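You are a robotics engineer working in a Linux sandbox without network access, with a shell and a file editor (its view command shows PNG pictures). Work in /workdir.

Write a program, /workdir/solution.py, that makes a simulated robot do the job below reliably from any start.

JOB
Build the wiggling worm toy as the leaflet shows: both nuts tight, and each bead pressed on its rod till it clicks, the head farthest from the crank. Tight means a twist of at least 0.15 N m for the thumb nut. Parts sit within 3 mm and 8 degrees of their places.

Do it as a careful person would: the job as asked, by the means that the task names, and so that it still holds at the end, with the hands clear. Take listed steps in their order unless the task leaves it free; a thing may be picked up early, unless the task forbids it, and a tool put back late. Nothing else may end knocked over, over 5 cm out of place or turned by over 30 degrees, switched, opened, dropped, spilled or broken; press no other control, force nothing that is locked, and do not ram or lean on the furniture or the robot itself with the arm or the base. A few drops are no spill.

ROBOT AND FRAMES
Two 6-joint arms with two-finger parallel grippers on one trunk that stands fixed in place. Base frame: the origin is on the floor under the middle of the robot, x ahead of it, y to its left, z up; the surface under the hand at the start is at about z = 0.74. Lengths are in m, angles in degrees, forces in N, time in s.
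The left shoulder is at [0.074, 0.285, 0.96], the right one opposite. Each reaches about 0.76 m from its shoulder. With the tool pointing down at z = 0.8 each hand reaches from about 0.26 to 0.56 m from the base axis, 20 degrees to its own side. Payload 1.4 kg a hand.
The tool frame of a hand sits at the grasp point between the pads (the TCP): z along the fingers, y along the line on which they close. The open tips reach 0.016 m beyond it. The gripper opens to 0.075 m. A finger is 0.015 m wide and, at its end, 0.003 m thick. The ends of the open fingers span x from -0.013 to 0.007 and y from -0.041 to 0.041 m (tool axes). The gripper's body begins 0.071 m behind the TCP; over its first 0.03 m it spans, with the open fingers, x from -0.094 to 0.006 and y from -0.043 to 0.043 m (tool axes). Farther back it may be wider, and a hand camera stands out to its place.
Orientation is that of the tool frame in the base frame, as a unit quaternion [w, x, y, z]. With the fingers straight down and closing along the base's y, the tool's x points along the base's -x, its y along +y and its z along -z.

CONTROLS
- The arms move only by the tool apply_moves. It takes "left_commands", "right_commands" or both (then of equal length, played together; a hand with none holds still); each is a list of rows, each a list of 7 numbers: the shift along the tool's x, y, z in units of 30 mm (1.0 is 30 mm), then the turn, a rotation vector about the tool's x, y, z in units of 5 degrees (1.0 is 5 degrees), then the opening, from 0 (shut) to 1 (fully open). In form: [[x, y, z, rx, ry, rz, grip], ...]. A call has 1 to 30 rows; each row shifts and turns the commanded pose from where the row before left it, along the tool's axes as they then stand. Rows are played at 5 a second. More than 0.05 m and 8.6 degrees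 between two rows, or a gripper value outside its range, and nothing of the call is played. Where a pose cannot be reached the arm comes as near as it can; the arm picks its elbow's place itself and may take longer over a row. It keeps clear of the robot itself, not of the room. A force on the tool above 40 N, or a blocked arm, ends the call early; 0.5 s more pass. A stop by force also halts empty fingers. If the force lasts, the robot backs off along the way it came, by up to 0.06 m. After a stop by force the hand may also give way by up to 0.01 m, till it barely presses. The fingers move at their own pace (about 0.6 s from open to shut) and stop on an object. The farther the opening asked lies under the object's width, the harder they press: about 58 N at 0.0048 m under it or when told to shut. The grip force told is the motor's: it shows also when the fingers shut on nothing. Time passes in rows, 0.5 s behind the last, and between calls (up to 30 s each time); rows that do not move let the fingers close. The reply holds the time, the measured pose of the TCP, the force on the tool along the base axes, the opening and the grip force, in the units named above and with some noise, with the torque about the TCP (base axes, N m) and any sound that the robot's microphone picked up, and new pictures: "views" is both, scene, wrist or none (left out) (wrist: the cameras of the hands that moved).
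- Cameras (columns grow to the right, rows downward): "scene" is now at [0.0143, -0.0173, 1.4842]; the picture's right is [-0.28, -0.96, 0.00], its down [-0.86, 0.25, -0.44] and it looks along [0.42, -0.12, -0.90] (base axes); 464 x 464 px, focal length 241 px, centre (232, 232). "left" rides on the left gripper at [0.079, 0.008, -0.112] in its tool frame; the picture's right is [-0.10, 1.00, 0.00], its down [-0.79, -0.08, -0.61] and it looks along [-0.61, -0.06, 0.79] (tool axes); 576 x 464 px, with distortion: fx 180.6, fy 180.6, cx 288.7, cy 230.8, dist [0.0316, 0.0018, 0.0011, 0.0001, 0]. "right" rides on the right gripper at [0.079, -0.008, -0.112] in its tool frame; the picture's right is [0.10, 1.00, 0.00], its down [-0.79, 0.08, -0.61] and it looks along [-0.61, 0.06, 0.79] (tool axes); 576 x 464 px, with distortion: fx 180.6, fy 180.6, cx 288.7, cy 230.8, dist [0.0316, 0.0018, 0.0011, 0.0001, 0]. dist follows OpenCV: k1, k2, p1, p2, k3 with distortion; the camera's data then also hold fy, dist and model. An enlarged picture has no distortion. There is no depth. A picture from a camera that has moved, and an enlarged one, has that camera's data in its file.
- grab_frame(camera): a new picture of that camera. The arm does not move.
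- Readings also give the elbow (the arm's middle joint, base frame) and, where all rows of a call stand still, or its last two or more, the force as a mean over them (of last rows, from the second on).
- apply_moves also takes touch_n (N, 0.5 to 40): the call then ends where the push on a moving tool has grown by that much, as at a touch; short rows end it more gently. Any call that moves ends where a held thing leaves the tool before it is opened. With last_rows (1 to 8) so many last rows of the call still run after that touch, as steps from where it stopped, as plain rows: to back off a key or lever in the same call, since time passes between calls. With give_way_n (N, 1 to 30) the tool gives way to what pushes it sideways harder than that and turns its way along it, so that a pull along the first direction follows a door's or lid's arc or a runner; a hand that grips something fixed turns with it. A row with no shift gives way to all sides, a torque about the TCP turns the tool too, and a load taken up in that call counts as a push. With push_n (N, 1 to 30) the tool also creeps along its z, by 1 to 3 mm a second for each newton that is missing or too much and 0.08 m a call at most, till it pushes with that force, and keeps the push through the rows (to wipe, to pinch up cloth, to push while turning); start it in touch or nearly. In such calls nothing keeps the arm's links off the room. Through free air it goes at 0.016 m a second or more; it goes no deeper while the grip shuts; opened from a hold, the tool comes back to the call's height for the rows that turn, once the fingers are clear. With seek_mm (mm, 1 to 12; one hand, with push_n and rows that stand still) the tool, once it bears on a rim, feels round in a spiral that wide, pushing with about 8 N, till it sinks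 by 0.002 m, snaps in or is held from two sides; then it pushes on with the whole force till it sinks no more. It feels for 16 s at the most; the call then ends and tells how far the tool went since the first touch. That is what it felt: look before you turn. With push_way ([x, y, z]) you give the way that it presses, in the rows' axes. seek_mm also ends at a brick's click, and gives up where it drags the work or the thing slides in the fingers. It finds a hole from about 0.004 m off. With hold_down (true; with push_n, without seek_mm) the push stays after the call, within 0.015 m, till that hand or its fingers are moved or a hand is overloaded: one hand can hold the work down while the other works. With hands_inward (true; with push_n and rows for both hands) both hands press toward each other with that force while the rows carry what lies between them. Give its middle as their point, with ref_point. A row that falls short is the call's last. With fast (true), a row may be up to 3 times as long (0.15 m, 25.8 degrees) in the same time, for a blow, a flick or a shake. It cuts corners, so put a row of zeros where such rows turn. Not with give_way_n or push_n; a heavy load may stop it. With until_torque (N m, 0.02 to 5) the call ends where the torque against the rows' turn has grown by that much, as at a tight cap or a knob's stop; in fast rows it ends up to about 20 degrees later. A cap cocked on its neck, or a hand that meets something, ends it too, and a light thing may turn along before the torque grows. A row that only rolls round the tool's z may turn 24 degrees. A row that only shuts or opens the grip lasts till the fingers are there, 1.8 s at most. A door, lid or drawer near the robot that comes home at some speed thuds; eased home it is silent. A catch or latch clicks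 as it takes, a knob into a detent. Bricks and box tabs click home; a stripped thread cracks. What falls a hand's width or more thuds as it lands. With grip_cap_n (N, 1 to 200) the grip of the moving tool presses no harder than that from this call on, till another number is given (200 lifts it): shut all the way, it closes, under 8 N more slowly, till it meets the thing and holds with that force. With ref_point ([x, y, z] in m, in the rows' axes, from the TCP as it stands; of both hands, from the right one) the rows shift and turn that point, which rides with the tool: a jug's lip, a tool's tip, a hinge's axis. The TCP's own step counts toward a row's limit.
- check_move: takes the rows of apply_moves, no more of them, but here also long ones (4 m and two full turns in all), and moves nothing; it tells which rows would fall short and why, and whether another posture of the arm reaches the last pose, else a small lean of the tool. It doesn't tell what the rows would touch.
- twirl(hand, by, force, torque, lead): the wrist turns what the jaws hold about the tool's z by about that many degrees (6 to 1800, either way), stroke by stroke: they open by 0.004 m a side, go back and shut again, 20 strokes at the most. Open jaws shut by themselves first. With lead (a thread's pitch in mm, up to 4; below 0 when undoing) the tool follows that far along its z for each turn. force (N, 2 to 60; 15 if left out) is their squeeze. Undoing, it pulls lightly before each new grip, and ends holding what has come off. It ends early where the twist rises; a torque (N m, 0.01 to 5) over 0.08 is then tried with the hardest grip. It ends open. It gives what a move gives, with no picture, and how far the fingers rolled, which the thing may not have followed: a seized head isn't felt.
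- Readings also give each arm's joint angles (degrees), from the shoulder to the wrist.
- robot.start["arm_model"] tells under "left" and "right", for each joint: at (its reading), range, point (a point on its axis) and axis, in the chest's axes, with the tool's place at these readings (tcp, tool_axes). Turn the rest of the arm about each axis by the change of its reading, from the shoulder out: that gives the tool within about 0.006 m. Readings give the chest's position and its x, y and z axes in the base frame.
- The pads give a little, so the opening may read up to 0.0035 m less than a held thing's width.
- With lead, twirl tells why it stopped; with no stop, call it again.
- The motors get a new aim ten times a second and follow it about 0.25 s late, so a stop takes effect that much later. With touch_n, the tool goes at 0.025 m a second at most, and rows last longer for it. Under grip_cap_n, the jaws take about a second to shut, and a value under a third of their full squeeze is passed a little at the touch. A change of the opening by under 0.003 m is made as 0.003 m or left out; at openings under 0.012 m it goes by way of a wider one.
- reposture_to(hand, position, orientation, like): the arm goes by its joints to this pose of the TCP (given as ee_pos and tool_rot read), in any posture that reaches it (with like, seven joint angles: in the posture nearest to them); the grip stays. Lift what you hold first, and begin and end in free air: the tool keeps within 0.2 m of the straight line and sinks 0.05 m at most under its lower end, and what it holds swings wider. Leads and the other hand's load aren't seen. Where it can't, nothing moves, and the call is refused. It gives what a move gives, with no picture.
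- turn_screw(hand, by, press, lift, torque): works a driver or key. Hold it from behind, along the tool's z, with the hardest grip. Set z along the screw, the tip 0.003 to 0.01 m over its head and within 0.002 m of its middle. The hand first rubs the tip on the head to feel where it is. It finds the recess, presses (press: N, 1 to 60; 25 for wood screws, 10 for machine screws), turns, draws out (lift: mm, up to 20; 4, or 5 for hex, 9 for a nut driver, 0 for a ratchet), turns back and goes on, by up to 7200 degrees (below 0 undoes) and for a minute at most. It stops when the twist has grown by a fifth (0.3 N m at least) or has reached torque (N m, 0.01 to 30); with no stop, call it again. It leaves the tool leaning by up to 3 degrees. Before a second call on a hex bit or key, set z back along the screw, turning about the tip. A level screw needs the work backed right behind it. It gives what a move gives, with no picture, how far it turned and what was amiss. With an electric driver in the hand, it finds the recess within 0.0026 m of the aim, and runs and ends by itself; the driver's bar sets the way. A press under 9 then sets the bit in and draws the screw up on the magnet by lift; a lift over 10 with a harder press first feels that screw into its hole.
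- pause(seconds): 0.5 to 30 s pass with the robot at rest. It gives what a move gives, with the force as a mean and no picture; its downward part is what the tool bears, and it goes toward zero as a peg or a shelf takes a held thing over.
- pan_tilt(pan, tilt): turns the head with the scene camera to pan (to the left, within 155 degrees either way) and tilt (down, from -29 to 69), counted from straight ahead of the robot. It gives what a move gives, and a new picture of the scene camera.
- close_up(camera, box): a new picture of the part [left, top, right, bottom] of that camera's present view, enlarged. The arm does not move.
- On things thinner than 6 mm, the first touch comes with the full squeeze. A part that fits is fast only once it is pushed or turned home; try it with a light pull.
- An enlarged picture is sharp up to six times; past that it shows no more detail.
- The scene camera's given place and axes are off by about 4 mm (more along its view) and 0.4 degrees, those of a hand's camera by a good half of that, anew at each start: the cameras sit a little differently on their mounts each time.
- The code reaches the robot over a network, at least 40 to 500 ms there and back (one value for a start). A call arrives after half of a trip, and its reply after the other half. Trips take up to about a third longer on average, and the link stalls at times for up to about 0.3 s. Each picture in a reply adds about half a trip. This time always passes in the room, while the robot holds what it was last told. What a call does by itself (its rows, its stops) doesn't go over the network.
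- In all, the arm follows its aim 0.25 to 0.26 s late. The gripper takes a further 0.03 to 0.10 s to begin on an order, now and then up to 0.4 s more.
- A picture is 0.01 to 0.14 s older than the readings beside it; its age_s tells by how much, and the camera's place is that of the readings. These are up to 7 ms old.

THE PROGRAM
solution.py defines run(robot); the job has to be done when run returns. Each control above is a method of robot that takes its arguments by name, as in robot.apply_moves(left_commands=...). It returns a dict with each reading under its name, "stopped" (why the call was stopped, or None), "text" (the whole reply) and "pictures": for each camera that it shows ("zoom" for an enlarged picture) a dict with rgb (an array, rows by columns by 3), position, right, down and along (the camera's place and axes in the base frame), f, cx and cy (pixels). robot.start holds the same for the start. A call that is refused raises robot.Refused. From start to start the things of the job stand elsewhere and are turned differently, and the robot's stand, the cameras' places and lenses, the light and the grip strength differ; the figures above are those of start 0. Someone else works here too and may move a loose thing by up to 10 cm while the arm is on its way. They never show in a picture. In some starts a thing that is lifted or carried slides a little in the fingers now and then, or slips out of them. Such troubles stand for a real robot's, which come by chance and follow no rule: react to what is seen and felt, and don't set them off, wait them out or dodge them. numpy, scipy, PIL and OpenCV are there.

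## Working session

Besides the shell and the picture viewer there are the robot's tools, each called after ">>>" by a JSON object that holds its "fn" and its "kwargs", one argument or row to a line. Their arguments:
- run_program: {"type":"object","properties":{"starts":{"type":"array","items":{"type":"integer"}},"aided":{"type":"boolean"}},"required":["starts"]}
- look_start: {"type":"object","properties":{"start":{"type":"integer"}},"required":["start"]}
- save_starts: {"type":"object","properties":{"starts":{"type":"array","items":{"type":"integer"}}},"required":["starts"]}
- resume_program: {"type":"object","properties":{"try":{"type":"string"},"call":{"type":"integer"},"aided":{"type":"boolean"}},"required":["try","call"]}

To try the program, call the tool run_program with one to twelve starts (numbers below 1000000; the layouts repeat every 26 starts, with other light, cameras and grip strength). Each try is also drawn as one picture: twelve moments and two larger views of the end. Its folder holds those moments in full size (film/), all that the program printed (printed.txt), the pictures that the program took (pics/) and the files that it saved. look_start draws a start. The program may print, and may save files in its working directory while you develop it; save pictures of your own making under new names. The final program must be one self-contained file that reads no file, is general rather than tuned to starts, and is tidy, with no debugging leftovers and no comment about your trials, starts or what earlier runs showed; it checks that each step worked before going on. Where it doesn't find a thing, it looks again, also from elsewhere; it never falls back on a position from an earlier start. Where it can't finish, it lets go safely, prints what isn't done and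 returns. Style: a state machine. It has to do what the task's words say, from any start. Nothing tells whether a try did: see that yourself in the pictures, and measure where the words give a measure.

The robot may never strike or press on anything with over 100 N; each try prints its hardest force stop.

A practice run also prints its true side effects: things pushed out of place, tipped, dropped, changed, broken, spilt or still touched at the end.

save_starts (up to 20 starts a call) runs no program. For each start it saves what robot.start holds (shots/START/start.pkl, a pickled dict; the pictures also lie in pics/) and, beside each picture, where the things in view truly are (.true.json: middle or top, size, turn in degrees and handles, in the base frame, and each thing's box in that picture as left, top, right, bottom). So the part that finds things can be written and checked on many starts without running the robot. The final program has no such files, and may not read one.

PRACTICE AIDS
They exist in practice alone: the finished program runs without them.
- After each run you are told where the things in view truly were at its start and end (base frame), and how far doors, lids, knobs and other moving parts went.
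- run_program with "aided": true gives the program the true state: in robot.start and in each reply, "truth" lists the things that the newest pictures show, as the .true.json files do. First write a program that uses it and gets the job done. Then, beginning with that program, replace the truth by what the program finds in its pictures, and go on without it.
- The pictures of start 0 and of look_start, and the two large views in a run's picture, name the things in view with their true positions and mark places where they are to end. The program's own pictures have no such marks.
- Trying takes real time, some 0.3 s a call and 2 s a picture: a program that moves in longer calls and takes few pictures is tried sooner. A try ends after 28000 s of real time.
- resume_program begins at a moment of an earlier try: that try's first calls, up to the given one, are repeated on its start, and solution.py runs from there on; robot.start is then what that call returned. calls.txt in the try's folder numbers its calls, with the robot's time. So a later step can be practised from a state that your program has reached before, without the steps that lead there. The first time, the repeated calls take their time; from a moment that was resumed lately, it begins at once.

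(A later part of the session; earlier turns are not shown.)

```bash
cd /workdir && cat src/arm.py
```

```text
# ---------------------------------------------------------------- an arm
JAWS = 0.075
PAD, CORNER = mm(0, 0, 9.5), mm(6.5, 0, 16)  # middle of the fingertips' pads and their front corner in the tool's axes
# A finger's edges and the balls that fill it, with y counted from its pad; then the balls of the rest of the hand.
FINGER_BACK = np.array([(6.5, 2.73, 15), (6.5, 7.39, -11), (6.5, 16.23, -32)]) / 1000
FINGER_FACE = np.array([(6.5, 0, 16), (-5, 0.07, 16), (-13, -0.18, 6.6), (-30, 0.87, -11.5)]) / 1000
FINGER_BALLS = np.array([(4.7, 1.3, 14.2, 1.9), (-3.5, 1.3, 14.2, 1.9), (4, 1.8, 7, 2.6), (-3, 1.8, 7, 2.6),
                         (-10, 1.8, 6, 2.6), (3, 2.7, -2, 3.5), (-7, 2.7, -2, 3.5), (-18, 2.7, -3, 3.5),
                         (2, 3.5, -12, 5), (-11, 3.5, -12, 5), (-26, 3.5, -13, 5), (0, 6, -25, 8), (-18, 6, -25, 8),
                         (-38, 5, -24, 8), (-3, 9, -43, 12), (-26, 9, -43, 12), (-52, 6, -37, 12), (-76, 4, -45, 13),
                         (-8, 6, -63, 15), (-42, 6, -63, 15), (-76, 4, -63, 15)]) / 1000
HAND_BALLS = np.array([(x, y, -90, 27) for x in (-16, -44, -72) for y in (-21, 21)]
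                      + [(-44, 0, -125, 38), (-44, 0, -166, 42), (25, 0, -125, 16), (55, 0, -125, 16),
                         (86, -8, -121, 24), (86, 8, -121, 24)]) / 1000


def finger_outline(width):
    rows = [edge(a, b, n) for line, counts in ((FINGER_BACK, (12, 12)), (FINGER_FACE, (5, 6, 12)))
            for a, b, n in zip(line, line[1:], counts)] + [edge(mm(6.5, 0.5, 16), mm(6.5, 2.1, 16), 4)]
    rows = np.vstack(rows) + np.r_[width / 2 * EY, 0, 0, 0]
    return np.vstack([rows, rows * (1, -1, 1, 1, -1, 1)])


def hand_balls(width):
    finger = FINGER_BALLS + (0, width / 2, 0, 0)
    return np.vstack([finger, finger * (1, -1, 1, 1), HAND_BALLS])


def eased(n):
    return 0.5 - 0.5 * np.cos(np.pi * np.arange(1, n + 1) / n)


class Slipped(Exception):
    """The held part has left the fingers."""


class Hindered(Exception):
    """A step can't go on as planned."""


class Arm:
    """An arm, moved by where its hand truly is. The motors' readings are off by joint offsets, by sag under
    the arm's weight and by play; a Kalman filter learns these from what the hand's camera sees of the mat."""
    LAG = vec(0.15, 0.27, 0.19, 0.16, 0.18, 0.2)  # degrees by which friction makes each joint trail its aim
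    PLAY = vec(0.12, 0.1, 0.1, 0.15, 0.15, 0.2)
    PRIOR = np.r_[PLAY, [3.0] * 6, 0.2, 0.2, 1.0, 1.0, 0.008, 0.008, 0.002]
    STIFFNESS = vec(80, 80, 80, 10, 10, 10)
    MASSES = (1.47, 0.98, 0.47, 0.4, 0.6)

    def __init__(self, robot, side):
        self.robot, self.side = robot, side
        self.chain, self.camera = Chain(side), Camera(robot, side)
        self.errors, self.doubt = np.zeros(len(self.PRIOR)), np.diag(self.PRIOR ** 2)
        self.read(robot.start)
        self.aim, self.lag, self.strive, self.opening = self.chain.pose(self.q), np.zeros(6), np.zeros(6), JAWS
        self.told_mount = self.mount = self.aim.inv() @ self.camera.first.told
        self.mat, self.fixes, self.fixed_at = None, 0, self.q
        self.held, self.in_hand, self.sounds = None, None, ""
        self.rest = Pose(tool_axes(-15 * self.chain.sign, 20), (0.28, -0.36 * self.chain.sign, 1.10))

    # ---- where the hand is
    def read(self, reply):
        w, x, y, z = reply[self.side + "_tool_rot"]
        self.q = self.chain.solve(Pose(Rotation.from_quat([x, y, z, w]).as_matrix(), reply[self.side + "_ee_pos"]))[0]
        self.force = vec(*reply.get(self.side + "_mean force", reply[self.side + "_wrist_force"]))
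        self.moment = vec(*reply[self.side + "_moment"])
        self.width = reply[self.side + "_gripper_width"]
        self.reply = reply

    def error_terms(self, q):
        """How the filter's angle errors add to the joint angles in a posture."""
        points, axes, tool = self.chain.joints(q)
        middles = np.vstack([(points[1:5] + points[2:6]) / 2, tool @ mm(-44, 0, -90)])
        levers = (middles[None] - points[:, None]) * np.triu(np.ones((6, 6)))[:, 1:, None]
        moment = np.tensordot(levers, self.MASSES, (1, 0))
        torque = 9.81 * (axes[:, 1] * moment[:, 0] - axes[:, 0] * moment[:, 1])
        return np.hstack([np.eye(6), np.eye(6), np.diag(torque)[:, 1:5]])

    def true_pose(self, q):
        return self.chain.pose(q + self.error_terms(q) @ self.errors[:-3]).shifted(self.errors[-3:])

    def angles(self, T):
        """The readings at which the hand truly has a pose."""
        q = true = self.chain.solve(T.shifted(-self.errors[-3:]))[0]
        for _ in range(2):
            q = true - self.error_terms(q) @ self.errors[:-3]
        return q

    @property
    def tool(self):
        return self.true_pose(self.q)

    @property
    def load(self):
        """Pose of the held part."""
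        return self.tool @ self.in_hand

    def picture(self, way, focal):
        view = self.camera.view(way, focal)
        self.q = self.chain.solve(view.told @ self.told_mount.inv())[0]
        view.pose = self.mount
        finger = np.vstack([FINGER_BACK, FINGER_FACE, mm(6.5, 0, -60), mm(6.5, 22, -60), mm(-70, 0, -40)])
        for piece in ((0, 1, 3, 4, 5), (1, 2, 5, 6, 7, 8, 9)):
            for s in (1, -1):
                view.block((finger[list(piece)] + self.width / 2 * EY) * (1, s, 1))
        view.pose = self.tool @ self.mount
        return view

    def zoom(self, point, size):
        """An enlarged picture that shows about size (m) round a point."""
        way = (self.tool @ self.mount).inv() @ point
        return self.picture(way, self.camera.first.h * max(way[2], 0.05) / size)

    def look(self):
        """A wide picture, with which the hand's pose is corrected if it shows enough of the mat."""
        view = self.picture(vec(0, -0.52, 1), 320)
        fade = np.r_[[0.7 * np.exp(-norm(self.q - self.fixed_at) / 20)] * 6, np.ones(len(self.PRIOR) - 6)]
        self.errors, self.fixed_at = self.errors * fade, self.q
        self.doubt = self.doubt * np.outer(fade, fade) + np.diag((1 - fade ** 2) * self.PRIOR ** 2)
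        guess = self.tool @ self.mount
        found = fit_grid([view], self.mat, guess, *((0.02, 8.0) if self.fixes < 3 else (0.008, 3.0)))
        view.located = found is not None and (self.fixes < 3 or guess.gap(found[0])[0] < 0.015)
        if view.located:
            pose, info = found
            points, axes, _ = self.chain.joints(self.q)
            J = np.radians(np.vstack([np.cross(axes, guess.p - points).T, axes.T]))
            H = np.c_[J @ self.error_terms(self.q), np.eye(6, 3)]
            noise = 1.5 * np.linalg.inv(info) + np.diag([0.00008 ** 2] * 3 + [0.0003 ** 2] * 3)
            gain = self.doubt @ H.T @ np.linalg.inv(H @ self.doubt @ H.T + noise)
            before = self.tool  # DEV
            self.errors = self.errors + gain @ np.r_[pose.p - guess.p, rotvec(pose.R @ guess.R.T)]
            guess = self.tool @ self.mount
            if self.fixes < 3:
                self.errors = self.errors + gain @ np.r_[pose.p - guess.p, rotvec(pose.R @ guess.R.T)]
            self.doubt = self.doubt - gain @ H @ self.doubt
            self.fixes += 1
            log("   look", self.side, (self.tool.p - before.p) * 1e3, np.degrees(rotvec(self.tool.R @ before.R.T)), vec(*fit_grid.last))  # DEV
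        else:  # DEV
            log("   look", self.side, "no grid", found and guess.gap(found[0]))  # DEV
        view.pose = self.tool @ self.mount
        return view

    def find_fingers(self):
        """Corrects the camera's place on the hand by where it sees the fingertips."""
        views = []
        for width in (0.022, 0.06):
            self.grip(width)
            views.append(self.picture(vec(0, 0.07, 1), 650))
            views[-1].pose, views[-1].width = self.told_mount, self.width

        def shape(x, view):
            rows = finger_outline(view.width) + np.r_[x, 0, 0, 0]
            return rows, np.ones(len(rows), bool)

        def dark(view):
            on = [(0.0065, s * (view.width / 2 + 0.006), z) for s in (-1, 1) for z in mm(-20, -25, -30)]
            return (view.val < 1.35 * np.median(view.sample(view.project(on), view.val)) + 0.03) & (view.sat < 0.33)

        fit = max((Fit(views, shape, y * EY, [0.01] * 3, mm(4, 3, 2, 1, 0.5, 0.3), dark) for y in mm(-4, 0, 4)),
                  key=lambda f: f.share)
        log("fingers", self.side, fit.x * 1e3, fit.share)  # DEV
        if fit.share > 0.5:
            self.mount = self.told_mount.shifted(-fit.x)
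        return fit.share > 0.5

    # ---- what the arm can do
    def strain(self, T):
        """How awkward poses are for the arm: 0 at best, infinite where they are out of reach."""
        q, spare = self.chain.solve(T.shifted(-self.errors[-3:]))
        q = q - self.errors[6:12]
        margin = np.minimum(q - self.chain.LOW, self.chain.HIGH - q).min(-1)
        cost = 4 / np.maximum(margin, 2) + ((q[..., 4] - 90) / 70) ** 2 + (q[..., 5] / 130) ** 2
        aloft = np.min((T @ HAND_BALLS[:, :3])[..., 2] - HAND_BALLS[:, 3], -1) > TABLE_Z
        return np.where((spare > 0.002) & (margin > 2) & aloft, cost + 0.003 / np.maximum(spare, 0.002), np.inf)

    def clearance(self, room, T, width, load=np.empty((0, 4))):
        """Least gaps between the room and the arm at poses, with balls that it carries (tool axes)."""
        hand = moved_balls(T, np.vstack([hand_balls(width), load]))
        return room.clearance(np.concatenate([hand, self.chain.forearm(self.chain.solve(T)[0])], 1))

    def effort(self, room, T, width, rise):
        """How awkward and how cramped it is to come down to poses from a rise above them."""
        cost, gap = (self.strain(T) + self.strain(T.shifted(rise * EZ))) / 2, np.full(len(T.p), 0.02)
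        for h in (0, 0.003, rise / 2, rise):
            live = np.isfinite(cost) & (gap > 0.002)
            gap[live] = np.minimum(gap[live], self.clearance(room, T[live].shifted(h * EZ), width) + 0.002 * (h == 0))
        return np.where(gap > 0.002, cost + 0.003 / np.maximum(gap, 0.002) - 0.15, np.inf)

    def bulk(self):
        """Balls that fill the arm as it stands."""
        points = self.chain.joints(self.q)[0]
        links = np.vstack([np.linspace(a, b, 8) for a, b in zip(points[1:4], points[2:5])])
        return np.vstack([moved_balls(self.tool, hand_balls(self.width)), np.c_[links, np.full(len(links), 0.045)]])

    # ---- moving
    def send(self, aims, **options):
        """Plays one row for each aim. Tells whether all were played."""
        for first in range(0, len(aims), 30):
            rows = []
            for aim in aims[first:first + 30]:
                step, self.aim = self.aim.inv() @ aim, aim
                rows.append([*map(float, step.p / 0.03), *map(float, np.degrees(rotvec(step.R)) / 5),
                             float(np.clip(self.opening / JAWS, 0, 1))])
            self.read(self.robot.apply_moves(**{self.side + "_commands": rows}, **options))
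            self.sounds += str(self.reply.get("heard", ""))
            stopped = self.reply["stopped"] or "out of reach" in self.reply["text"]
            if stopped:
                self.aim, self.lag, self.strive = self.chain.pose(self.q), np.zeros(6), np.zeros(6)
            if self.held and self.width < 0.45 * THICKNESS[self.held.kind]:
                raise Slipped("the part has slipped from the fingers")
            if stopped:
                return False
        return True

    def follow(self, postures, free=True, wait=1, strive=np.zeros(6), **options):
        """Goes through joint angles, each aimed at so that friction brings the joints to rest on them, and
        by strive beyond. In free air, where the arm comes to rest also tells where the motors' aim is."""
        aims, last, before = [], self.q, self.strive
        for k, q in enumerate(postures):
            self.lag, last = np.clip(self.lag + 1.5 * (q - last), -self.LAG, self.LAG), q
            self.strive = before + (strive - before) * min((k + 1) / min(len(postures), 4), 1)
            start, aim = aims[-1] if aims else self.aim, self.chain.pose(q + self.lag + self.strive)
            n = int(max(vec(*start.gap(aim)) / (0.048, 8.3))) + 1
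            aims += [start.towards(aim, (i + 1) / n) for i in range(n)]
        played = self.send(aims + aims[-1:] * wait, **options)
        if played and free:
            seen = self.chain.pose(self.q + self.lag)
            self.aim = self.aim.towards(seen, min(0.45 + self.aim.gap(seen)[0] / 0.008, 1))
        return played

    def move(self, T, speed=0.06, **options):
        """Goes straight to a pose."""
        start = self.tool
        n = int(max(vec(*start.gap(T)) / (0.2 * speed, 4))) + 1
        return self.follow([self.angles(start.towards(T, (k + 1) / n)) for k in range(n)], **options)

    def settle(self, T, within=0.0009, points=(PAD,), tries=4):
        """Corrects the hand's pose till some points (tool axes) are close to where they belong."""
        for _ in range(tries):
            miss = (self.tool @ points - T @ points) * (1, 1, 0.5)
            if np.linalg.norm(miss, axis=1).max() < within:
                return
            self.move(T)

    def push(self, poses, force, point=PAD, wait=2, **options):
        """Goes through poses, aiming beyond them by as much as the soft joints need to bear down with a
        force at a point (tool axes)."""
        postures = [self.angles(T) for T in poses]
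        torque = self.chain.jacobian(postures[-1]).T @ np.r_[-force * EZ, np.cross(poses[-1].R @ point, -force * EZ)]
        return self.follow(postures, False, wait, np.degrees(torque / self.STIFFNESS), **options)

    def route(self, room, T):
        """Joint angles along a clear way to a pose, or None: straight, or by two raised poses on the way."""
        width = self.width if self.held else max(self.width, self.opening)
        load = moved_balls(self.in_hand, self.held.balls()) if self.held else np.empty((0, 4))
        ends, last = stacked([self.tool, T]), self.angles(T)
        at_ends = self.clearance(room, ends, width, load) - 0.0015

        def raised(share, part, height):
            low = self.true_pose(self.q + share * (last - self.q))
            high, inward = low.shifted(part * max(height - low.p[2], 0) * EZ), unit((self.chain.base - low.p) * (1, 1, 0))
            near = stacked(high.shifted(d * inward) for d in np.arange(0, 0.2, 0.005))
            reached = np.isfinite(self.strain(near))
            return self.angles(near[np.argmax(reached)] if reached.any() else low)

        slants = ((0, 0), (0.25, 0), (0, 0.25), (0.25, 0.25))
        for margin, rise, (up, down) in itertools.product((0.009, 0.003), np.arange(0, 0.3, 0.025), slants):
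            height, parts = ends.p[:, 2].min() + rise, (0.33, 0.67, 1)
            stops = np.array([self.q] + [raised(up * t, t, height) for t in parts]
                             + [raised(1 - down * t, t, height) for t in parts[::-1]] + [last])
            dense = np.vstack([np.linspace(a, b, 2 + int(norm(b - a) / 10)) for a, b in zip(stops, stops[1:])])
            poses = [self.chain.pose(q) for q in dense]
            rows = np.cumsum([0] + [max(vec(*a.gap(b)) / (0.024, 5.2)) + 1e-6 for a, b in zip(poses, poses[1:])])

            def along(parts):
                return np.array([np.interp(parts * rows[-1], rows, column) for column in dense.T]).T

            way = stacked(self.true_pose(q) for q in along(np.linspace(0, 1, int(3 * rows[-1]) + 3)))
            need = np.min(at_ends + 0.1 * np.linalg.norm(way.p[:, None] - ends.p, axis=2), 1, initial=margin)
            if np.all(self.clearance(room, way, width, load) > need):
                return along(eased(int(rows[-1]) + 3))
        return None

    def travel(self, room, T):
        """Goes to a pose by a clear way."""
        for _ in range(2):
            way = self.route(room, T)
            if way is None:
                log("   NO ROUTE", self.side, self.tool.p, T.p)  # DEV
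                break
            if self.follow(way, wait=2) and self.tool.gap(T)[0] < 0.015:
                return
        raise Hindered(f"the {self.side} arm can't get where it has to")

    def grip(self, width, force=200):
        self.opening = width
        self.send([self.aim] * 2, grip_cap_n=force)


class Head:
    """The scene camera. Its pose is corrected by the mat's grid."""

    def __init__(self, robot, arms):
        self.robot, self.arms, self.camera, self.pose = robot, arms, Camera(robot, "scene"), None

    def turn(self, pan, tilt):
        self.pose = View(self.robot.pan_tilt(pan=float(pan), tilt=float(tilt))["pictures"]["scene"]).told

    def zoom(self, point, size):
        way = self.pose.inv() @ point
        return self.place(self.camera.view(way, self.camera.first.h * way[2] / size))

    def locate(self, views, mat):
        """Fits the camera to the mat's grid, sharing the mismatch between the two. Gives the mat's pose, or None."""
        found = fit_grid(views, mat, self.pose, 0.01, 0.5)
        if found is None:
            return None
        shift, along = self.pose.p - found[0].p, found[0].R[:, 2]
        shift = (shift - 0.8 * along * shift[2] / along[2]) * (1, 1, 0)
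        self.pose = found[0].shifted(shift)
        for view in views:
            self.place(view)
        return mat.shifted(shift)

    def place(self, view):
        """Gives a view the camera's pose and marks what the robot hides in it."""
        view.pose = self.pose
        view.blocked[:] = 0
        view.block([(x, y, TRUNK[0][1][2]) for x in (0, TRUNK[0][1][0]) for y in (-0.44, 0.44)])
        balls = np.vstack([arm.bulk() for arm in self.arms])
        balls = balls[(self.pose.inv() @ balls[:, :3])[:, 2] > 0.1]
        for (u, v), r in zip(view.project(balls[:, :3]), view.scale(balls[:, :3]) * (balls[:, 3] + 0.003)):
            cv2.circle(view.blocked, (int(u), int(v)), int(r), 1.0, -1)
        return view
```

```bash
cd /workdir && cat src/plan.py src/dev.py
```

```text
# ---------------------------------------------------------------- choosing a grip
Grips = collections.namedtuple("Grips", "tools in_hand width costs")
Goals = collections.namedtuple("Goals", "poses costs rise final")
Plan = collections.namedtuple("Plan", "arm tool in_hand width goals goal cost")
Stroke = collections.namedtuple("Stroke", "arm pitch low high")
ROUND = [turn(EZ, a) for a in range(0, 360, 15)]
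LIFT = 0.032
STRADDLE = 0.016  # opening of the fingertips that press on a bead
STAND_OFF = {"card": 0.012, "bar": 0.012, "nut": 0.012, "rod": 0.012, **{kind: 0.022 for kind in BEADS}}


def backed(tool, height):
    """A hand's pose drawn upward along the faces of its pads."""
    return tool.shifted(height * unit(EZ - tool.R[2, 1] * tool.R[:, 1]))


def holds(part):
    """Where a part may be pinched, in its own axes: thickness, and a list of (point, closing line, cost)."""
    up = part.pose.R[2]
    if part.kind == "card":
        return 0.003, [(vec(0, k * TOOTH, 0.026), s * EX, 0.4 * abs(k)) for k in range(-2, 3) for s in (1, -1)]
    if part.kind == "bar":
        way = EX if abs(up[2]) > abs(up[0]) else EZ
        return 2 * BAR_HALF @ way, [(0.015 * k * EY, s * way, 0.5 * abs(k)) for k in range(-2, 3) for s in (1, -1)]
    if part.kind == "nut":
        return 0.025, [(0 * EZ, R[:, 0], 0.0) for R in ROUND[1::2]]
    if part.kind == "rod" and abs(up[2]) > 0.9:
        return 2 * ROD_R, [(0.025 * np.sign(up[2]) * EZ, R[:, 0], 0.0) for R in ROUND]
    if part.kind == "rod":
        return 2 * ROD_R, [(z * EZ, s * unit(np.cross(up, EZ)), 0.0) for z in mm(20, -20) for s in (1, -1)]
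    ways = [(part.pose.R.T @ R @ turn(EY, lean)[:, 0], abs(lean) / 15) for R in ROUND for lean in (0, 10, -10, 20, -20)]
    return 2 * BEAD_R, [(0 * EZ, way, cost + abs(way[2])) for way, cost in ways if abs(way[2]) < 0.65]


def grips(bench, part):
    """All poses of a hand that take a part; the fingertips stay just off the mat."""
    width, places = holds(part)
    pitches = np.arange(-32, 70, 6)
    pitched = stacked(Pose(turn(EY, -pitch)) @ Pose(None, -PAD) for pitch in pitches)
    leans = {"card": (0, 5, 10, 15, 20, -5, -10, -15, -20), "bar": (0, 6, -6)}.get(part.kind, (0,))
    level, gripped, costs = [], [], []
    for (point, way, cost), lean in itertools.product(places, leans):
        pose = part.pose @ Pose().turned(turn(EY, lean), mm(0, 0, 5))
        y = pose.R @ way
        if abs(y[2]) < 0.6:
            z = unit(y[2] * y - EZ)
            level.append(Pose(np.c_[np.cross(y, z), y, z], pose @ point))
            gripped.append(pose)
            costs.append(cost + abs(lean) / 5)
    i, k = np.indices((len(level), len(pitches))).reshape(2, -1)
    tools = stacked(level)[i] @ pitched[k]
    tips = tools @ [(x, s * (width / 2 + 0.005), z) for x, _, z in FINGER_FACE for s in (1, -1)]
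    rise = np.max(bench.floor_under(tips, -0.003) - tips[..., 2] + 0.0015, 1, initial=0)
    tools, keep = tools.shifted(np.outer(rise, EZ)), rise < 0.0065
    costs = np.array(costs)[i] + ((pitches[k] - 22) / 35) ** 2
    return Grips(tools[keep], (tools.inv() @ stacked(gripped)[i])[keep], width, costs[keep])


def easiest(arm, room, tools, costs, width, rise, to_beat=np.inf):
    """Cost and index of the easiest of many poses of a hand, each of which has a cost of its own."""
    bounds, best = costs + (arm.strain(tools) + arm.strain(tools.shifted(rise * EZ))) / 2, (to_beat, None)
    order = np.argsort(bounds)
    for first in range(0, len(order), 300):
        some = order[first:first + 300]
        if bounds[some[0]] >= best[0]:
            break
        totals = costs[some] + arm.effort(room, tools[some], width, rise)
        if totals.min() < best[0]:
            best = totals.min(), some[np.argmin(totals)]
    return best


def best_move(arm, room, options, goals, to_beat=np.inf):
    """The easiest pair of a grip and a goal for an arm, or None."""
    i, k = np.nonzero(np.isfinite(options.costs[:, None] + goals.costs))
    tools = goals.poses[k] @ options.in_hand.inv()[i]
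    costs = options.costs[i] + goals.costs[k] + (tools.R[:, 2, 1] / 0.25) ** 2
    cost, n = easiest(arm, room, tools, costs, options.width + 0.003, goals.rise, to_beat)
    if n is None:
        return None
    return Plan(arm, options.tools[i[n]], options.in_hand[i[n]], options.width, goals, goals.poses[k[n]], cost)


def best_plan(arms, bench, part, goals, *gone):
    """The easiest way to take a part and bring it down on one of some goals, or None."""
    room, options, best = bench.room(part, *gone), grips(bench, part), None
    for arm in arms:
        taking = options._replace(costs=options.costs + arm.effort(room, options.tools, options.width + 0.012, LIFT))
        best = best_move(arm, room, taking, goals, best.cost if best else np.inf) or best
    return best


def homes(bench, part, place):
    """The poses in which a part is right at its place."""
    home, entry = bench.home(part.kind, place)
    spins = ROUND[:1] if part.kind in ("card", "bar") else ROUND
    if part.kind in ("nut", "rod", "bar") and abs(part.pose.R[2, 2]) < 0.6:
        spins = spins + [R @ DOWN for R in spins]
    return Goals(home @ stacked(map(Pose, spins)), np.zeros(len(spins)), entry + STAND_OFF[part.kind], True)


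def pinch(point, yaw, pitch, pad=PAD):
    """Pose of a hand whose pads are at a point."""
    return Pose(tool_axes(yaw, pitch), point) @ Pose(None, -pad)


def best_stroke(arms, room, point, width, span):
    """How to turn something at a point about the vertical, by a span (degrees) at a time if there is room."""
    yaws, best = np.arange(-270, 271, 10), (np.inf, None)
    for arm, pitch in itertools.product(arms, range(4, 65, 6)):
        efforts = arm.effort(room, stacked(pinch(point, yaw, pitch) for yaw in yaws), width, LIFT)
        for n in range(2, int(span / 10) + 3):
            worst = np.lib.stride_tricks.sliding_window_view(efforts, n + 1).max(1)
            cost, i = worst.min() + ((pitch - 22) / 35) ** 2 + max(span - 10 * n, 0) / 15, np.argmin(worst)
            if cost < best[0]:
                best = cost, Stroke(arm, pitch, yaws[i], yaws[i + n])
    return best[1]


def best_pose(arms, room, tools, costs, width, rise):
    """The arm and the pose, out of many with their costs, that is easiest to get to; or two Nones."""
    best = (np.inf, None, None)
    for arm in arms:
        swings = np.linalg.norm(tools.R - arm.tool.R, axis=(1, 2))
        way = 3 * np.linalg.norm(tools.p - arm.tool.p, axis=1) + 0.4 * swings
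        cost, n = easiest(arm, room, tools, costs + way, width, rise, best[0])
        best = best if n is None else (cost, arm, tools[n])
    return best[1:]


def all_round(point, best_pitch, pad=PAD):
    """Poses of a hand from all sides of a point, and costs for their being steeper or flatter than is best."""
    yaws, pitches = np.reshape(np.meshgrid(range(0, 360, 15), range(-14, 65, 6)), (2, -1))
    return stacked(pinch(point, *way, pad) for way in zip(yaws, pitches)), ((pitches - best_pitch) / 25) ** 2


def rests(arms, bench, part, place):
    """Poses on free spots of the mat from which a round part is handy for its place. A bead that can't be
    stood up in one go may be left on its side."""
    room, points, costs = bench.room(part), [], []
    spots = bench.site @ stacked(Pose(None, mm(x, y, 0)) for x in range(-155, 86, 40) for y in range(-290, 161, 50))
    berth = np.vstack([np.c_[ring(0.012 * EZ, EZ, r, 12)[:, :3], [0.01] * 12] for r in (0.012, 0.032)])
    for spot in spots[room.clearance(moved_balls(spots, berth)) > 0.001]:
        there = Part(part.kind, spot.shifted((NUT_HALF if part.kind == "nut" else BEAD_FLAT) * EZ))
        onward = best_plan(arms, bench, there, homes(bench, there, place), part)
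        tools = all_round(there.pose.p, 0)[0][::7]
        handy = max(np.isfinite(arm.effort(room, tools, 0.04, LIFT)).mean() for arm in arms)
        points.append(there.pose.p)
        costs.append((onward.cost if onward else 10) + 4 * (1 - handy))
    tilts = (0, 15, 35, 50, 65, 80) if part.kind in BEADS and part.pose.R[2, 2] < 0.9 else (0,)
    ways = list(itertools.product(np.argsort(costs)[:12], ROUND, tilts))
    axis, upright = np.cross(EZ, part.pose.R[:, 2]), swing(part.pose.R[:, 2], EZ) @ part.pose.R
    return Goals(stacked(Pose(R @ turn(axis, tilt) @ upright, points[i] + 0.001 * bool(tilt) * EZ) for i, R, tilt in ways),
                 vec(*(costs[i] + tilt / 8 + 4 * (tilt > 20) for i, _, tilt in ways)), LIFT, False)


import os, pickle, sys, time
np.set_printoptions(precision=2, suppress=True, linewidth=200, legacy="1.25")
_LOG = {"f": None, "n": 0, "calls": 0, "t": 0.0, "truth": None}


def log(*a):
    a = [round(float(x), 3) if isinstance(x, (float, np.floating)) else x for x in a]
    print(f"[{_LOG['calls']} {_LOG['t']:.0f}]", *a, file=_LOG["f"] or sys.stdout, flush=True)


class Spy:
    def __init__(self, robot):
        self._r = robot
        _LOG["f"] = open("log.txt", "w")
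        _LOG["truth"] = robot.start.get("truth")
        os.makedirs("dbg", exist_ok=True)

    def __getattr__(self, name):
        f = getattr(self._r, name)
        if name in ("start", "Refused"):
            return f

        def call(**kw):
            r = f(**kw)
            _LOG["calls"] += 1
            _LOG["t"] = r.get("t", _LOG["t"])
            if r.get("truth"):
                _LOG["truth"] = r["truth"]
            known = ("t:", "stops so far", "left_", "right_", "chest", "head pan", "left joints", "right joints")
            extra = [l for l in r["text"].splitlines() if not l.startswith(known)]
            if extra and name not in ("close_up", "pan_tilt", "grab_frame"):
                log("   TEXT", " | ".join(extra)[:400])
            return r
        return call


def dbg(tag, views, fit=None, pts=None, **extra):
    """Saves views (with poses) for offline work."""
    views = views if isinstance(views, (list, tuple)) else [views]
    if _LOG["f"] is None:
        return
    out = []
    for v in views:
        marks = None
        if fit is not None and getattr(fit, "count", 0):
            k = 0
            for w, rows, found in fit.marks:
                if w is v:
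                    marks = (found, fit.good[k:k + len(rows)])
                k += len(rows)
        out.append(dict(jpg=cv2.imencode(".jpg", v.rgb[..., ::-1], [cv2.IMWRITE_JPEG_QUALITY, 96, cv2.IMWRITE_JPEG_SAMPLING_FACTOR, cv2.IMWRITE_JPEG_SAMPLING_FACTOR_444])[1], f=v.f, c=v.c, R=v.pose.R, p=v.pose.p,
                        blocked=np.packbits(v.blocked > 0.5), marks=marks, pts=pts))
    extra = {k: (v.R, v.p) if isinstance(v, Pose) else v for k, v in extra.items()}
    pickle.dump((out, extra), open(f"dbg/{_LOG['calls']:04d}_{tag}.pkl", "wb"))


def truth_near(p):
    T = _LOG["truth"]
    if not T:
        return None
    t = min(T, key=lambda t: norm(np.array(t["centre"]) - p))
    return t["name"], (np.array(t["centre"]) - p) * 1e3, {k: v for k, v in t.items() if k in ("yaw", "tilt", "turn")}


RESUME, ONLY, STOP_AT = None, None, None


def _module():
    import types
    m = types.ModuleType(__name__)
    m.__dict__.update(globals())
    sys.modules[__name__] = m


def dev_hook(job, state):
    if state is State.CHOOSE:
        _module()

        class P(pickle.Pickler):
            def persistent_id(self, o):
                return "robot" if isinstance(o, Spy) else "big" if isinstance(o, np.ndarray) and o.size > 1e5 else None
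        os.makedirs("ck", exist_ok=True)
        P(open(f"ck/{_LOG['calls']}.pkl", "wb")).dump(job)
        if job.todo and job.todo[0] == STOP_AT:
            state = State.INSPECT
    if os.path.exists("/workdir/STOP") or os.path.exists("STOP"):
        raise SystemExit
    log(state.name, job.todo[:1] if state is State.CHOOSE else "")
    return state


def dev_run(robot):
    robot = Spy(robot)
    if RESUME:
        _module()

        class U(pickle.Unpickler):
            def persistent_load(self, i):
                return robot if i == "robot" else None
        _LOG["calls"] = RESUME[1]
        job = U(open(f"/workdir/runs/{RESUME[0]}/ck/{RESUME[1]}.pkl", "rb")).load()
    else:
        job = Job(robot)
    if ONLY:
        job.todo = [s for s in job.todo if ONLY(*s)]
    job.run(State.CHOOSE if RESUME else State.SURVEY)
    log("END", job.todo, "cpu", time.process_time())
    return True
```

```bash
cd /workdir && cat src/job.py
```

```text
# ---------------------------------------------------------------- the job
STEPS = ([("card", 0), ("bar", 0), ("nut", 0), ("nut", 1)] + [("rod", i) for i in range(7, -1, -1)]
         + [("grey", i) for i in (1, 3, 5, 7)] + [("blue", i) for i in (2, 4, 6)] + [("head", 0)])
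NAMES = {"card": "grass card", "bar": "guide bar", "nut": "thumb nut {}", "rod": "push rod {}",
         "grey": "grey bead on rod {}", "blue": "blue bead on rod {}", "head": "head on rod {}"}
# The points of a part that have to meet their holes, slots or pins.
KEYS = {"card": [mm(0, 118, 0), mm(0, -118, 0)], "bar": [vec(0, y, -BAR_HALF[2]) for y in STUD_Y],
        "nut": [-NUT_HALF * EZ], "rod": [-ROD_HALF * EZ], **{kind: [-BEAD_FLAT * EZ] for kind in BEADS}}
ZOOM = {"card": 0.12, "bar": 0.12, "nut": 0.06, "rod": 0.12, **{kind: 0.06 for kind in BEADS}}
PROUD = {"card": 0.0, "bar": 0.0, "nut": 0.006, "rod": 0.0, **{kind: 0.001 for kind in BEADS}}  # before it is fastened
NOOKS = np.array([mm(x, y, 0) for x in (-140, 75) for y in (-440, -260, -80, 100, 290)] + [mm(200, -330, 0)])
MOST_TRIES = 12

State = enum.Enum("State", "SURVEY CALIBRATE CHOOSE SEARCH APPROACH TAKE INSERT SET_DOWN RELEASE "
                           "SCREW PRESS INSPECT RECOVER GIVE_UP DONE")


class Fitting:
    """The way of a held part down into its place."""

    def __init__(self, arm, bench, place, goal):
        self.arm, self.bench, self.kind, self.place = arm, bench, arm.held.kind, place
        home, self.entry = bench.home(self.kind, place)
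        self.spin = Pose(home.R.T @ goal.R)
        self.keys = self.spin.inv() @ np.array(KEYS[self.kind])

    def goal(self):
        return self.bench.home(self.kind, self.place)[0] @ self.spin

    def above(self, height, shift=0 * EZ, yaw=0.0):
        """Pose of the hand that holds the part so high above its first touch."""
        return self.goal().turned(turn(EZ, yaw)).shifted((self.entry + height) * EZ + shift) @ self.arm.in_hand.inv()

    def misses(self):
        return self.arm.load @ self.keys - self.goal() @ self.keys

    def is_in(self, within):
        log("   miss", *self.misses() * 1e3, "entry", self.entry * 1e3)  # DEV
        return self.misses()[:, 2].max() < PROUD[self.kind] + within

    def feel_in(self, offset):
        """Sets the part down lightly, rubs it toward its hole till it sinks, and follows it down."""
        arm, points = self.arm, self.arm.in_hand @ self.keys
        lead, yaw = offset + 0.0005 * unit((arm.chain.base - arm.tool.p) * (1, 1, 0)), 0.0
        arm.settle(self.above(0.003, lead), 0.002, points, 1)
        arm.look()
        arm.settle(self.above(0.003, lead), 0.0009, points, 3)
        log("   hover", *self.misses() * 1e3)  # DEV
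        arm.move(self.above(-0.004, lead), 0.015, free=False)
        rubs = 2 if self.kind in BEADS else 6
        while not self.is_in(0.0012) and rubs > 0:
            misses = self.misses()
            depth = max(self.entry - misses[:, 2].max() - 0.001, 0)
            height = max(-0.004 - 4 * depth, PROUD[self.kind] - self.entry - 0.003)
            if depth > 0.001:
                lead, yaw, rubs = 0 * EZ, 0.0, rubs - 0.5
                arm.move(self.above(height), 0.025, free=False)
                continue
            lead = np.clip(lead - 0.8 * (misses.mean(0) - offset), -0.004, 0.004) * (1, 1, 0)
            if len(misses) > 1:
                yaw = np.clip(yaw - 0.8 * heading(self.goal().inv() @ arm.load), -1.5, 1.5)
            ways = [lead + 0.002 * R[:, 0] for R in ROUND[::4]] + [lead]
            arm.follow([arm.angles(self.above(height, way, yaw)) for way in ways], free=False)
            rubs -= 1
            if rubs % 2:
                arm.look()
        return self.is_in(0.005)


class Job:
    """The state machine. Each state has a method of its name, which gives the next state."""

    def __init__(self, robot):
        self.arms = [Arm(robot, side) for side in ("left", "right")]
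        self.head, self.bench = Head(robot, self.arms), None
        self.todo, self.tries = list(STEPS), collections.Counter()
        self.arm, self.part, self.plan = self.arms[0], None, None

    def run(self, state=State.SURVEY):
        while state is not State.DONE:
            state = dev_hook(self, state)  # DEV
            try:
                state = getattr(self, state.name.lower())()
            except (Slipped, Hindered) as trouble:
                print(trouble)
                log("TROUBLE", repr(trouble))  # DEV
                state = State.DONE if state is State.GIVE_UP else State.RECOVER

    # ---- helpers
    def room(self, *without):
        return self.bench.room(self.arm.held, *without) if self.bench else Room()

    def park(self, *arms):
        for arm in arms:
            if arm.tool.gap(arm.rest)[0] > 0.03:
                arm.travel(self.room(), arm.rest)

    def use(self, arm):
        self.park(*(other for other in self.arms if other is not arm))
        self.arm = arm

    def view_from(self, tools, costs):
        """Brings an open hand to the best of some poses. Tells whether there is one within reach."""
        arm, tool = best_pose(self.arms, self.room(), tools, costs, 0.06, 0.005)
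        if arm:
            self.use(arm)
            arm.opening = 0.056
            arm.travel(self.room(), tool)
        return bool(arm)

    def watch_toy(self):
        """Views from the working hand and from the head, by which the hand and the toy are followed."""
        views = [self.arm.look(), self.head.zoom(self.bench.toy @ mm(0, 0, 70), 0.35)]
        if self.arm.held:
            self.arm.held.pose = self.arm.load
        self.bench.track_toy(views)
        return views

    def measure_load(self, views):
        """Measures how the held part sits in the fingers."""
        arm, part = self.arm, self.arm.held
        long = part.kind in ("card", "bar")
        views = views + [arm.zoom(arm.tool @ PAD if long else arm.load.p, ZOOM[part.kind])]
        part.pose = arm.load
        fit = self.bench.fit(views, part.kind, arm.load, FINE, mm(1, 0.7, 1), (1, 3, 1 if long else 4), arm.tool.R)
        slid = self.bench.fit(views, part.kind, arm.load, WIDE, mm(6, 1, 6), (1, 8, 2), arm.tool.R)
        log("   in hand", fit.x[:3] * 1e3, np.degrees(fit.x[3:6]) if len(fit.x) > 4 else "", fit.x[-1], fit.share, fit.count, slid.share)  # DEV
        fit = slid if slid.share > max(fit.share + 0.1, 0.5) else fit
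        dbg("hand_" + part.kind, views, fit, pose=fit.pose, tool=arm.tool, toy=self.bench.toy)  # DEV
        if fit.share > 0.35:
            part.pose, arm.in_hand = fit.pose, arm.tool.inv() @ fit.pose

    def let_go(self):
        """Opens the fingers a little and lifts them off the part."""
        arm = self.arm
        if arm.held:
            arm.held.pose, arm.held = arm.load, None
        arm.grip(arm.width + 0.008)
        arm.move(backed(arm.tool, LIFT), 0.05)

    # ---- finding the work
    def survey(self):
        """Finds the toy's frame, the mat's grid and the parts from the head."""
        head = self.head
        self.park(*self.arms)
        for pan, tilt in ((0, 57), (-15, 62), (15, 62), (0, 45), (-35, 50), (35, 50)):
            head.turn(pan, tilt)
            along = head.pose.R[:, 2]
            whole = head.zoom(head.pose.p + along * (MAT_Z - head.pose.p[2]) / along[2], 0.9)
            toy = rough_toy(whole)
            if toy is None:
                continue
            views = [head.zoom(toy @ vec(x, y, 0), 0.36) for x in (-0.11, 0.1) for y in (-0.3, -0.06, 0.18)]
            mat = head.locate(views, find_mat(views, toy.p))
            toy = mat and rough_toy(head.place(whole))
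            fit = toy and Bench(toy).fit(views, "frame", toy, np.r_[mm(10, 8), ROUGH], mm(10, 10, 0), (0, 0, 3))
            if fit and fit.share > 0.3:
                break
        else:
            raise Hindered("the toy's frame is nowhere to be seen")
        self.bench = Bench(fit.pose)
        for arm in self.arms:
            arm.mat = mat
        self.bench.update(views, NAMES)
        log("site", fit.pose.p * 1e3, heading(fit.pose), fit.share, dict(collections.Counter(p.kind for p in self.bench.parts)))  # DEV
        dbg("survey", views, toy=fit.pose, pts=[p.pose.p for p in self.bench.parts])  # DEV
        return State.CALIBRATE

    def calibrate(self):
        """Lets each hand see the mat from a few poses, to learn how its readings are off."""
        for arm in self.arms:
            self.use(arm)
            sign, fingers = arm.chain.sign, False
            for y, z, yaw, pitch in ((-170, 200, 0, 15), (-100, 150, 60, 25), (-30, 140, 20, 35),
                                     (-60, 190, 40, 10), (-120, 170, 25, 25)):
                if arm.fixes < 3 or not fingers:
                    arm.travel(self.room(), self.bench.site @ Pose(tool_axes(sign * yaw, pitch), mm(-75, sign * y, z)))
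                    arm.look()
                    fingers = fingers or arm.find_fingers()
            if arm.fixes < 3:
                raise Hindered(f"the {arm.side} hand doesn't see the mat")
        return State.CHOOSE

    def choose(self):
        """Picks the next step, the part for it and the grip."""
        if not self.todo:
            return State.INSPECT
        kind, place = self.todo[0]
        self.tries[kind, place] += 1
        if self.tries[kind, place] > MOST_TRIES:
            return State.GIVE_UP
        self.part = self.bench.fitted(kind, place)
        if self.part:
            return State.SCREW if kind == "nut" else State.PRESS if kind in BEADS else self.step_done()
        arms, bench = self.arms, self.bench
        plans = [(best_plan(arms, bench, part, homes(bench, part, place)), part) for part in bench.loose(kind)]
        if kind in BEADS + ("nut",) and not any(plan for plan, _ in plans):
            plans = [(best_plan(arms, bench, part, rests(arms, bench, part, place)), part) for part in bench.loose(kind)]
        self.plan, self.part = min(((plan, part) for plan, part in plans if plan), key=lambda p: p[0].cost,
                                   default=(None, None))
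        return State.APPROACH if self.plan else State.SEARCH

    def step_done(self):
        self.todo.pop(0)
        return State.CHOOSE

    def search(self):
        """Looks for the missing part from the head, then with the hands, first where it was last seen."""
        bench, kind = self.bench, self.todo[0][0]
        known = len(bench.loose(kind))
        self.park(*self.arms)
        views = [self.head.zoom(bench.site @ vec(x, y, 0), 0.34) for x in (-0.11, 0.12) for y in (-0.42, -0.2, 0.02, 0.24)]
        bench.update(views, [kind])
        dbg("search", views, toy=bench.toy, pts=[p.pose.p for p in bench.parts])  # DEV
        spots, near = list(bench.site @ NOOKS), self.part.pose.p if self.part else bench.site @ NOOKS[0]
        while spots and len(bench.loose(kind)) == known:
            near = spots.pop(int(np.argmin([norm(spot - near) for spot in spots])))
            if self.view_from(*all_round(near + 0.16 * EZ, 10)):
                view = self.arm.look()
                bench.update([view], {kind, "nut", *BEADS})
                dbg("sweep", view, toy=bench.toy, pts=[p.pose.p for p in bench.parts])  # DEV
        return State.CHOOSE

    # ---- fitting a part
    def approach(self):
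        """Brings the open hand over the part and checks that it still lies there."""
        plan, part, bench = self.plan, self.part, self.bench
        self.use(plan.arm)
        log("   plan", plan.arm.side, plan.cost, "at", bench.toy.inv() @ part.pose.p * 1e3, plan.arm.angles(plan.tool).round(), "pitch", np.degrees(np.arcsin(-plan.tool.R[2, :2])))  # DEV
        self.arm.opening = plan.width + 0.026
        self.arm.travel(self.room(), backed(plan.tool, LIFT))
        views, before = [self.arm.look(), self.arm.zoom(plan.tool @ PAD, ZOOM[part.kind])], part.pose
        if not bench.confirm(views, part):
            bench.parts.remove(part)
            bench.update(views[:1], [part.kind], before.p, 0.13)
            return State.CHOOSE
        if before.gap(part.pose)[0] > 0.008 or angle(before.R[:, 2], part.pose.R[:, 2]) > 8:
            return State.CHOOSE
        self.plan = plan._replace(tool=part.pose @ before.inv() @ plan.tool)
        return State.TAKE

    def take(self):
        """Grips the part and lifts it."""
        arm, plan, part = self.arm, self.plan, self.part
        arm.opening = plan.width + 0.012
        arm.settle(backed(plan.tool, 0.02), 0.002, tries=2)
        arm.move(backed(plan.tool, 0.004), 0.04)
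        arm.look()
        arm.settle(plan.tool, 0.001, tries=3)
        arm.grip(0)
        log("   gripped", arm.width * 1e3, (arm.tool.p - plan.tool.p) * 1e3, arm.reply[arm.side + "_gripper_force"])  # DEV
        if abs(arm.width + 0.0007 - plan.width) > 0.001 + 0.1 * plan.width:
            self.let_go()
            raise Hindered("the fingers missed the part")
        in_hand = arm.tool.inv() @ plan.tool @ plan.in_hand
        arm.held, arm.in_hand = part, Pose(plan.in_hand.R, in_hand.p * (1, 0, 1))
        arm.move(plan.tool.shifted(LIFT * EZ), 0.04)
        self.measure_load([arm.look()])
        return State.INSERT if plan.goals.final else State.SET_DOWN

    def insert(self):
        """Carries the part to its place and feels it in."""
        arm, bench, (kind, place) = self.arm, self.bench, self.todo[0]
        rod = bench.fitted("rod", place) if kind in BEADS else None
        fitting = Fitting(arm, bench, place, self.plan.goal)
        afar = [self.head.zoom(rod.pose.p, 0.2)] if rod else []
        arm.travel(self.room(), fitting.above(STAND_OFF[kind]))
        for offset in 0.001 * np.array([0 * EX, 0 * EX, -EX, 0 * EX, EX, EY, -EY]):
            views = self.watch_toy()
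            self.measure_load(views)
            if rod:
                bench.confirm((afar or views[1:]) + [views[0], arm.zoom(rod.pose @ (0.03 * EZ), 0.09)], rod)
            afar = []
            if fitting.feel_in(offset):
                self.measure_load(self.watch_toy())
                if fitting.is_in(0.003):
                    return State.RELEASE
            arm.move(fitting.above(STAND_OFF[kind]), 0.04)
        raise Hindered("the part doesn't go in")

    def release(self):
        """Lets go of the part and sees whether it sits at its place."""
        kind, place = self.todo[0]
        self.let_go()
        part = self.part
        home = self.bench.home(kind, place)[0]
        part.pose, part.place = home.shifted(PROUD[kind] * EZ), place
        views = self.watch_toy()
        if kind not in ("card", "bar"):
            views.append(self.arm.zoom(part.pose.p + (0.02 if kind == "rod" else 0) * EZ, ZOOM[kind]))
        seen = self.bench.confirm(views, part)
        home = self.bench.home(kind, place)[0]
        log("   placed", home.inv() @ part.pose.p * 1e3, np.degrees(rotvec(home.R.T @ part.pose.R)), seen)  # DEV
        if kind == "bar":
            part.pose = home
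        return State.CHOOSE

    def set_down(self):
        """Lays the part on a free spot, or back where it was taken."""
        arm, plan = self.arm, self.plan
        there = plan.tool @ plan.in_hand if plan.goals.final else plan.goal
        arm.travel(self.room(), (there @ arm.in_hand.inv()).shifted(LIFT * EZ))
        self.measure_load([arm.look()])
        tool = there @ arm.in_hand.inv()
        arm.settle(tool.shifted(0.004 * EZ), 0.002, tries=2)
        arm.move(tool.shifted(-0.0015 * EZ), 0.015, free=False)
        self.let_go()
        self.part.pose = there
        return State.CHOOSE

    # ---- fastening it
    def screw(self):
        """Runs a nut down its stud with a light grip, then tightens it with a hard one."""
        bench, nut = self.bench, self.part
        width = THICKNESS["nut"] + 0.011

        def slack():
            return nut.pose.p[2] - bench.home("nut", nut.place)[0].p[2]

        def middle():
            return bench.home("nut", nut.place)[0].p + (slack() + 0.003) * EZ

        def sweep(start, end, **options):
            yaws = np.linspace(start, end, int(abs(end - start) / 8.1) + 2)[1:]
            return arm.follow([arm.angles(pinch(middle(), yaw, stroke.pitch)) for yaw in yaws], **options)

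        def see():
            bench.confirm([self.watch_toy()[0], arm.zoom(nut.pose.p, ZOOM["nut"])], nut)

        stroke = best_stroke(self.arms, self.room(nut), middle(), width, 120)
        if stroke is None:
            raise Hindered("no hand can turn the nut")
        log("   stroke", stroke.arm.side, stroke[1:])  # DEV
        self.use(stroke.arm)
        arm = self.arm
        arm.opening = width
        arm.travel(self.room(), backed(pinch(middle(), stroke.high, stroke.pitch), LIFT))
        see()
        arm.move(pinch(middle(), stroke.high, stroke.pitch), 0.04)
        left = 360 * (slack() - 0.0007) / LEAD
        left = 360 * 6 - 45 if abs(slack() - 0.006) < 0.001 else left
        for k in range(40):
            end = max(stroke.low, stroke.high - left)
            if stroke.high - end < 20:
                break
            arm.grip(0, 6)
            free = sweep(stroke.high, end, free=False, until_torque=0.15)
            arm.grip(width)
            nut.pose = nut.pose.shifted((end - stroke.high) / 360 * LEAD * EZ)
            if k % 3 == 0 or left < 400 or not free:
                see()
            left = np.clip(left - (stroke.high - end), *(360 * (slack() + vec(-0.001, 0.0007)) / LEAD))
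            log("   stroke left", left, "slack", slack() * 1e3, free)  # DEV
            sweep(end, stroke.high)
            left = left if free or slack() > 0.001 else 0
        for _ in range(8):
            arm.look()
            arm.settle(pinch(middle(), stroke.high, stroke.pitch))
            arm.grip(0)
            self.watch_toy()
            yaw, twists, first = stroke.high, [0.0] * 3, heading(bench.toy)
            while yaw > stroke.low:
                yaw -= 8 if np.mean(twists[-2:]) < 0.11 else 3
                arm.push([pinch(middle(), yaw, stroke.pitch)], 4.0, wait=5)
                twists.append((arm.moment + np.cross(arm.tool.p - middle(), arm.force))[2])
                bench.track_toy([self.head.zoom(bench.toy @ mm(0, 0, 70), 0.35)])
                dragged = wrap(first - heading(bench.toy))
                log("   twist", yaw, twists[-1], "dragged", dragged, "lag", np.degrees(rotvec(arm.aim.R @ arm.chain.pose(arm.q + arm.strive).R.T))[2])  # DEV
                if np.mean(twists[-2:]) > 0.3 or dragged > 1.0:
                    self.let_go()
                    see()
                    if np.mean(sorted(twists)[-2:]) > 0.22 and slack() < 0.0015:
                        return self.step_done()
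                    raise Hindered("the nut isn't tight yet")
            arm.grip(width)
            see()
            sweep(yaw, stroke.high)
        raise Hindered("the nut doesn't get tight")

    def press(self):
        """Bears down on a bead, harder and harder, till it clicks."""
        bench, bead = self.bench, self.part
        crown = np.sqrt(BEAD_R ** 2 - STRADDLE ** 2 / 4) * EZ
        tools, costs = all_round(bead.pose.p + crown, 16, CORNER)
        costs = np.where(tools.R[:, 2, 0] < -0.1, costs + 1 + tools.R[:, :, 0] @ bench.toy.R[:, 0], np.inf)
        arm, tool = best_pose(self.arms, self.room(bead), tools, costs, STRADDLE, LIFT)
        if arm is None:
            raise Hindered("no hand can press the bead")
        self.use(arm)
        log("   press", arm.side, arm.angles(tool).round(), "pitch", np.degrees(np.arcsin(-tool.R[2, :2])))  # DEV
        arm.opening = STRADDLE
        arm.travel(self.room(), tool.shifted(0.015 * EZ))
        before = bead.pose.p
        bench.confirm(self.watch_toy() + [arm.zoom(before, ZOOM[bead.kind])], bead)
        tool = tool.shifted(bead.pose.p - before)
        arm.settle(tool.shifted(0.004 * EZ), 0.0012, [CORNER], 3)
        arm.move(tool.shifted(-0.001 * EZ), 0.015, free=False)
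        arm.sounds = ""
        for force in (4, *range(8, 35, 2)):
            arm.push([tool.shifted((arm.tool.p - tool.p) * EZ)] * 2, force, CORNER, 1)
            miss = arm.tool @ CORNER - tool @ CORNER
            if "snap" in arm.sounds or "click" in arm.sounds or norm(miss) > 0.016:
                break
        log("   pressed", force, miss * 1e3, arm.force, arm.sounds)  # DEV
        clicked = "snap" in arm.sounds or "click" in arm.sounds
        arm.push([tool.shifted((arm.tool.p - tool.p) * EZ)] * 4, 0, CORNER, 1)
        arm.move(tool.shifted(0.02 * EZ), 0.04)
        views = self.watch_toy()
        bench.track_cams(views)
        bench.confirm(views, bead)
        if not clicked:
            raise Hindered("the bead doesn't click")
        return self.step_done()

    # ---- ending
    def inspect(self):
        self.park(*self.arms)
        return State.DONE

    def recover(self):
        """After a slip or a hindrance: frees the hand and goes back to choosing."""
        arm = self.arm
        self.tries["troubles"] += 1
        if self.tries["troubles"] > 20 or not self.bench:
            return State.GIVE_UP
        if arm.held and arm.width < 0.45 * THICKNESS[arm.held.kind]:
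            dbg("slipped", [arm.look()], toy=self.bench.toy, pose=arm.load)  # DEV
            log("   slipped at", self.bench.toy.inv() @ arm.load.p * 1e3)  # DEV
            self.bench.parts.remove(arm.held)
            arm.held = None
            return State.SEARCH
        return State.SET_DOWN if arm.held else State.CHOOSE

    def give_up(self):
        print("Not done:", ", ".join(NAMES[kind].format(place + 1) for kind, place in self.todo))
        self.let_go()
        self.park(*self.arms)
        return State.DONE


def run(robot):
    if dev_run(robot):  # DEV
        return  # DEV
    Job(robot).run()
```

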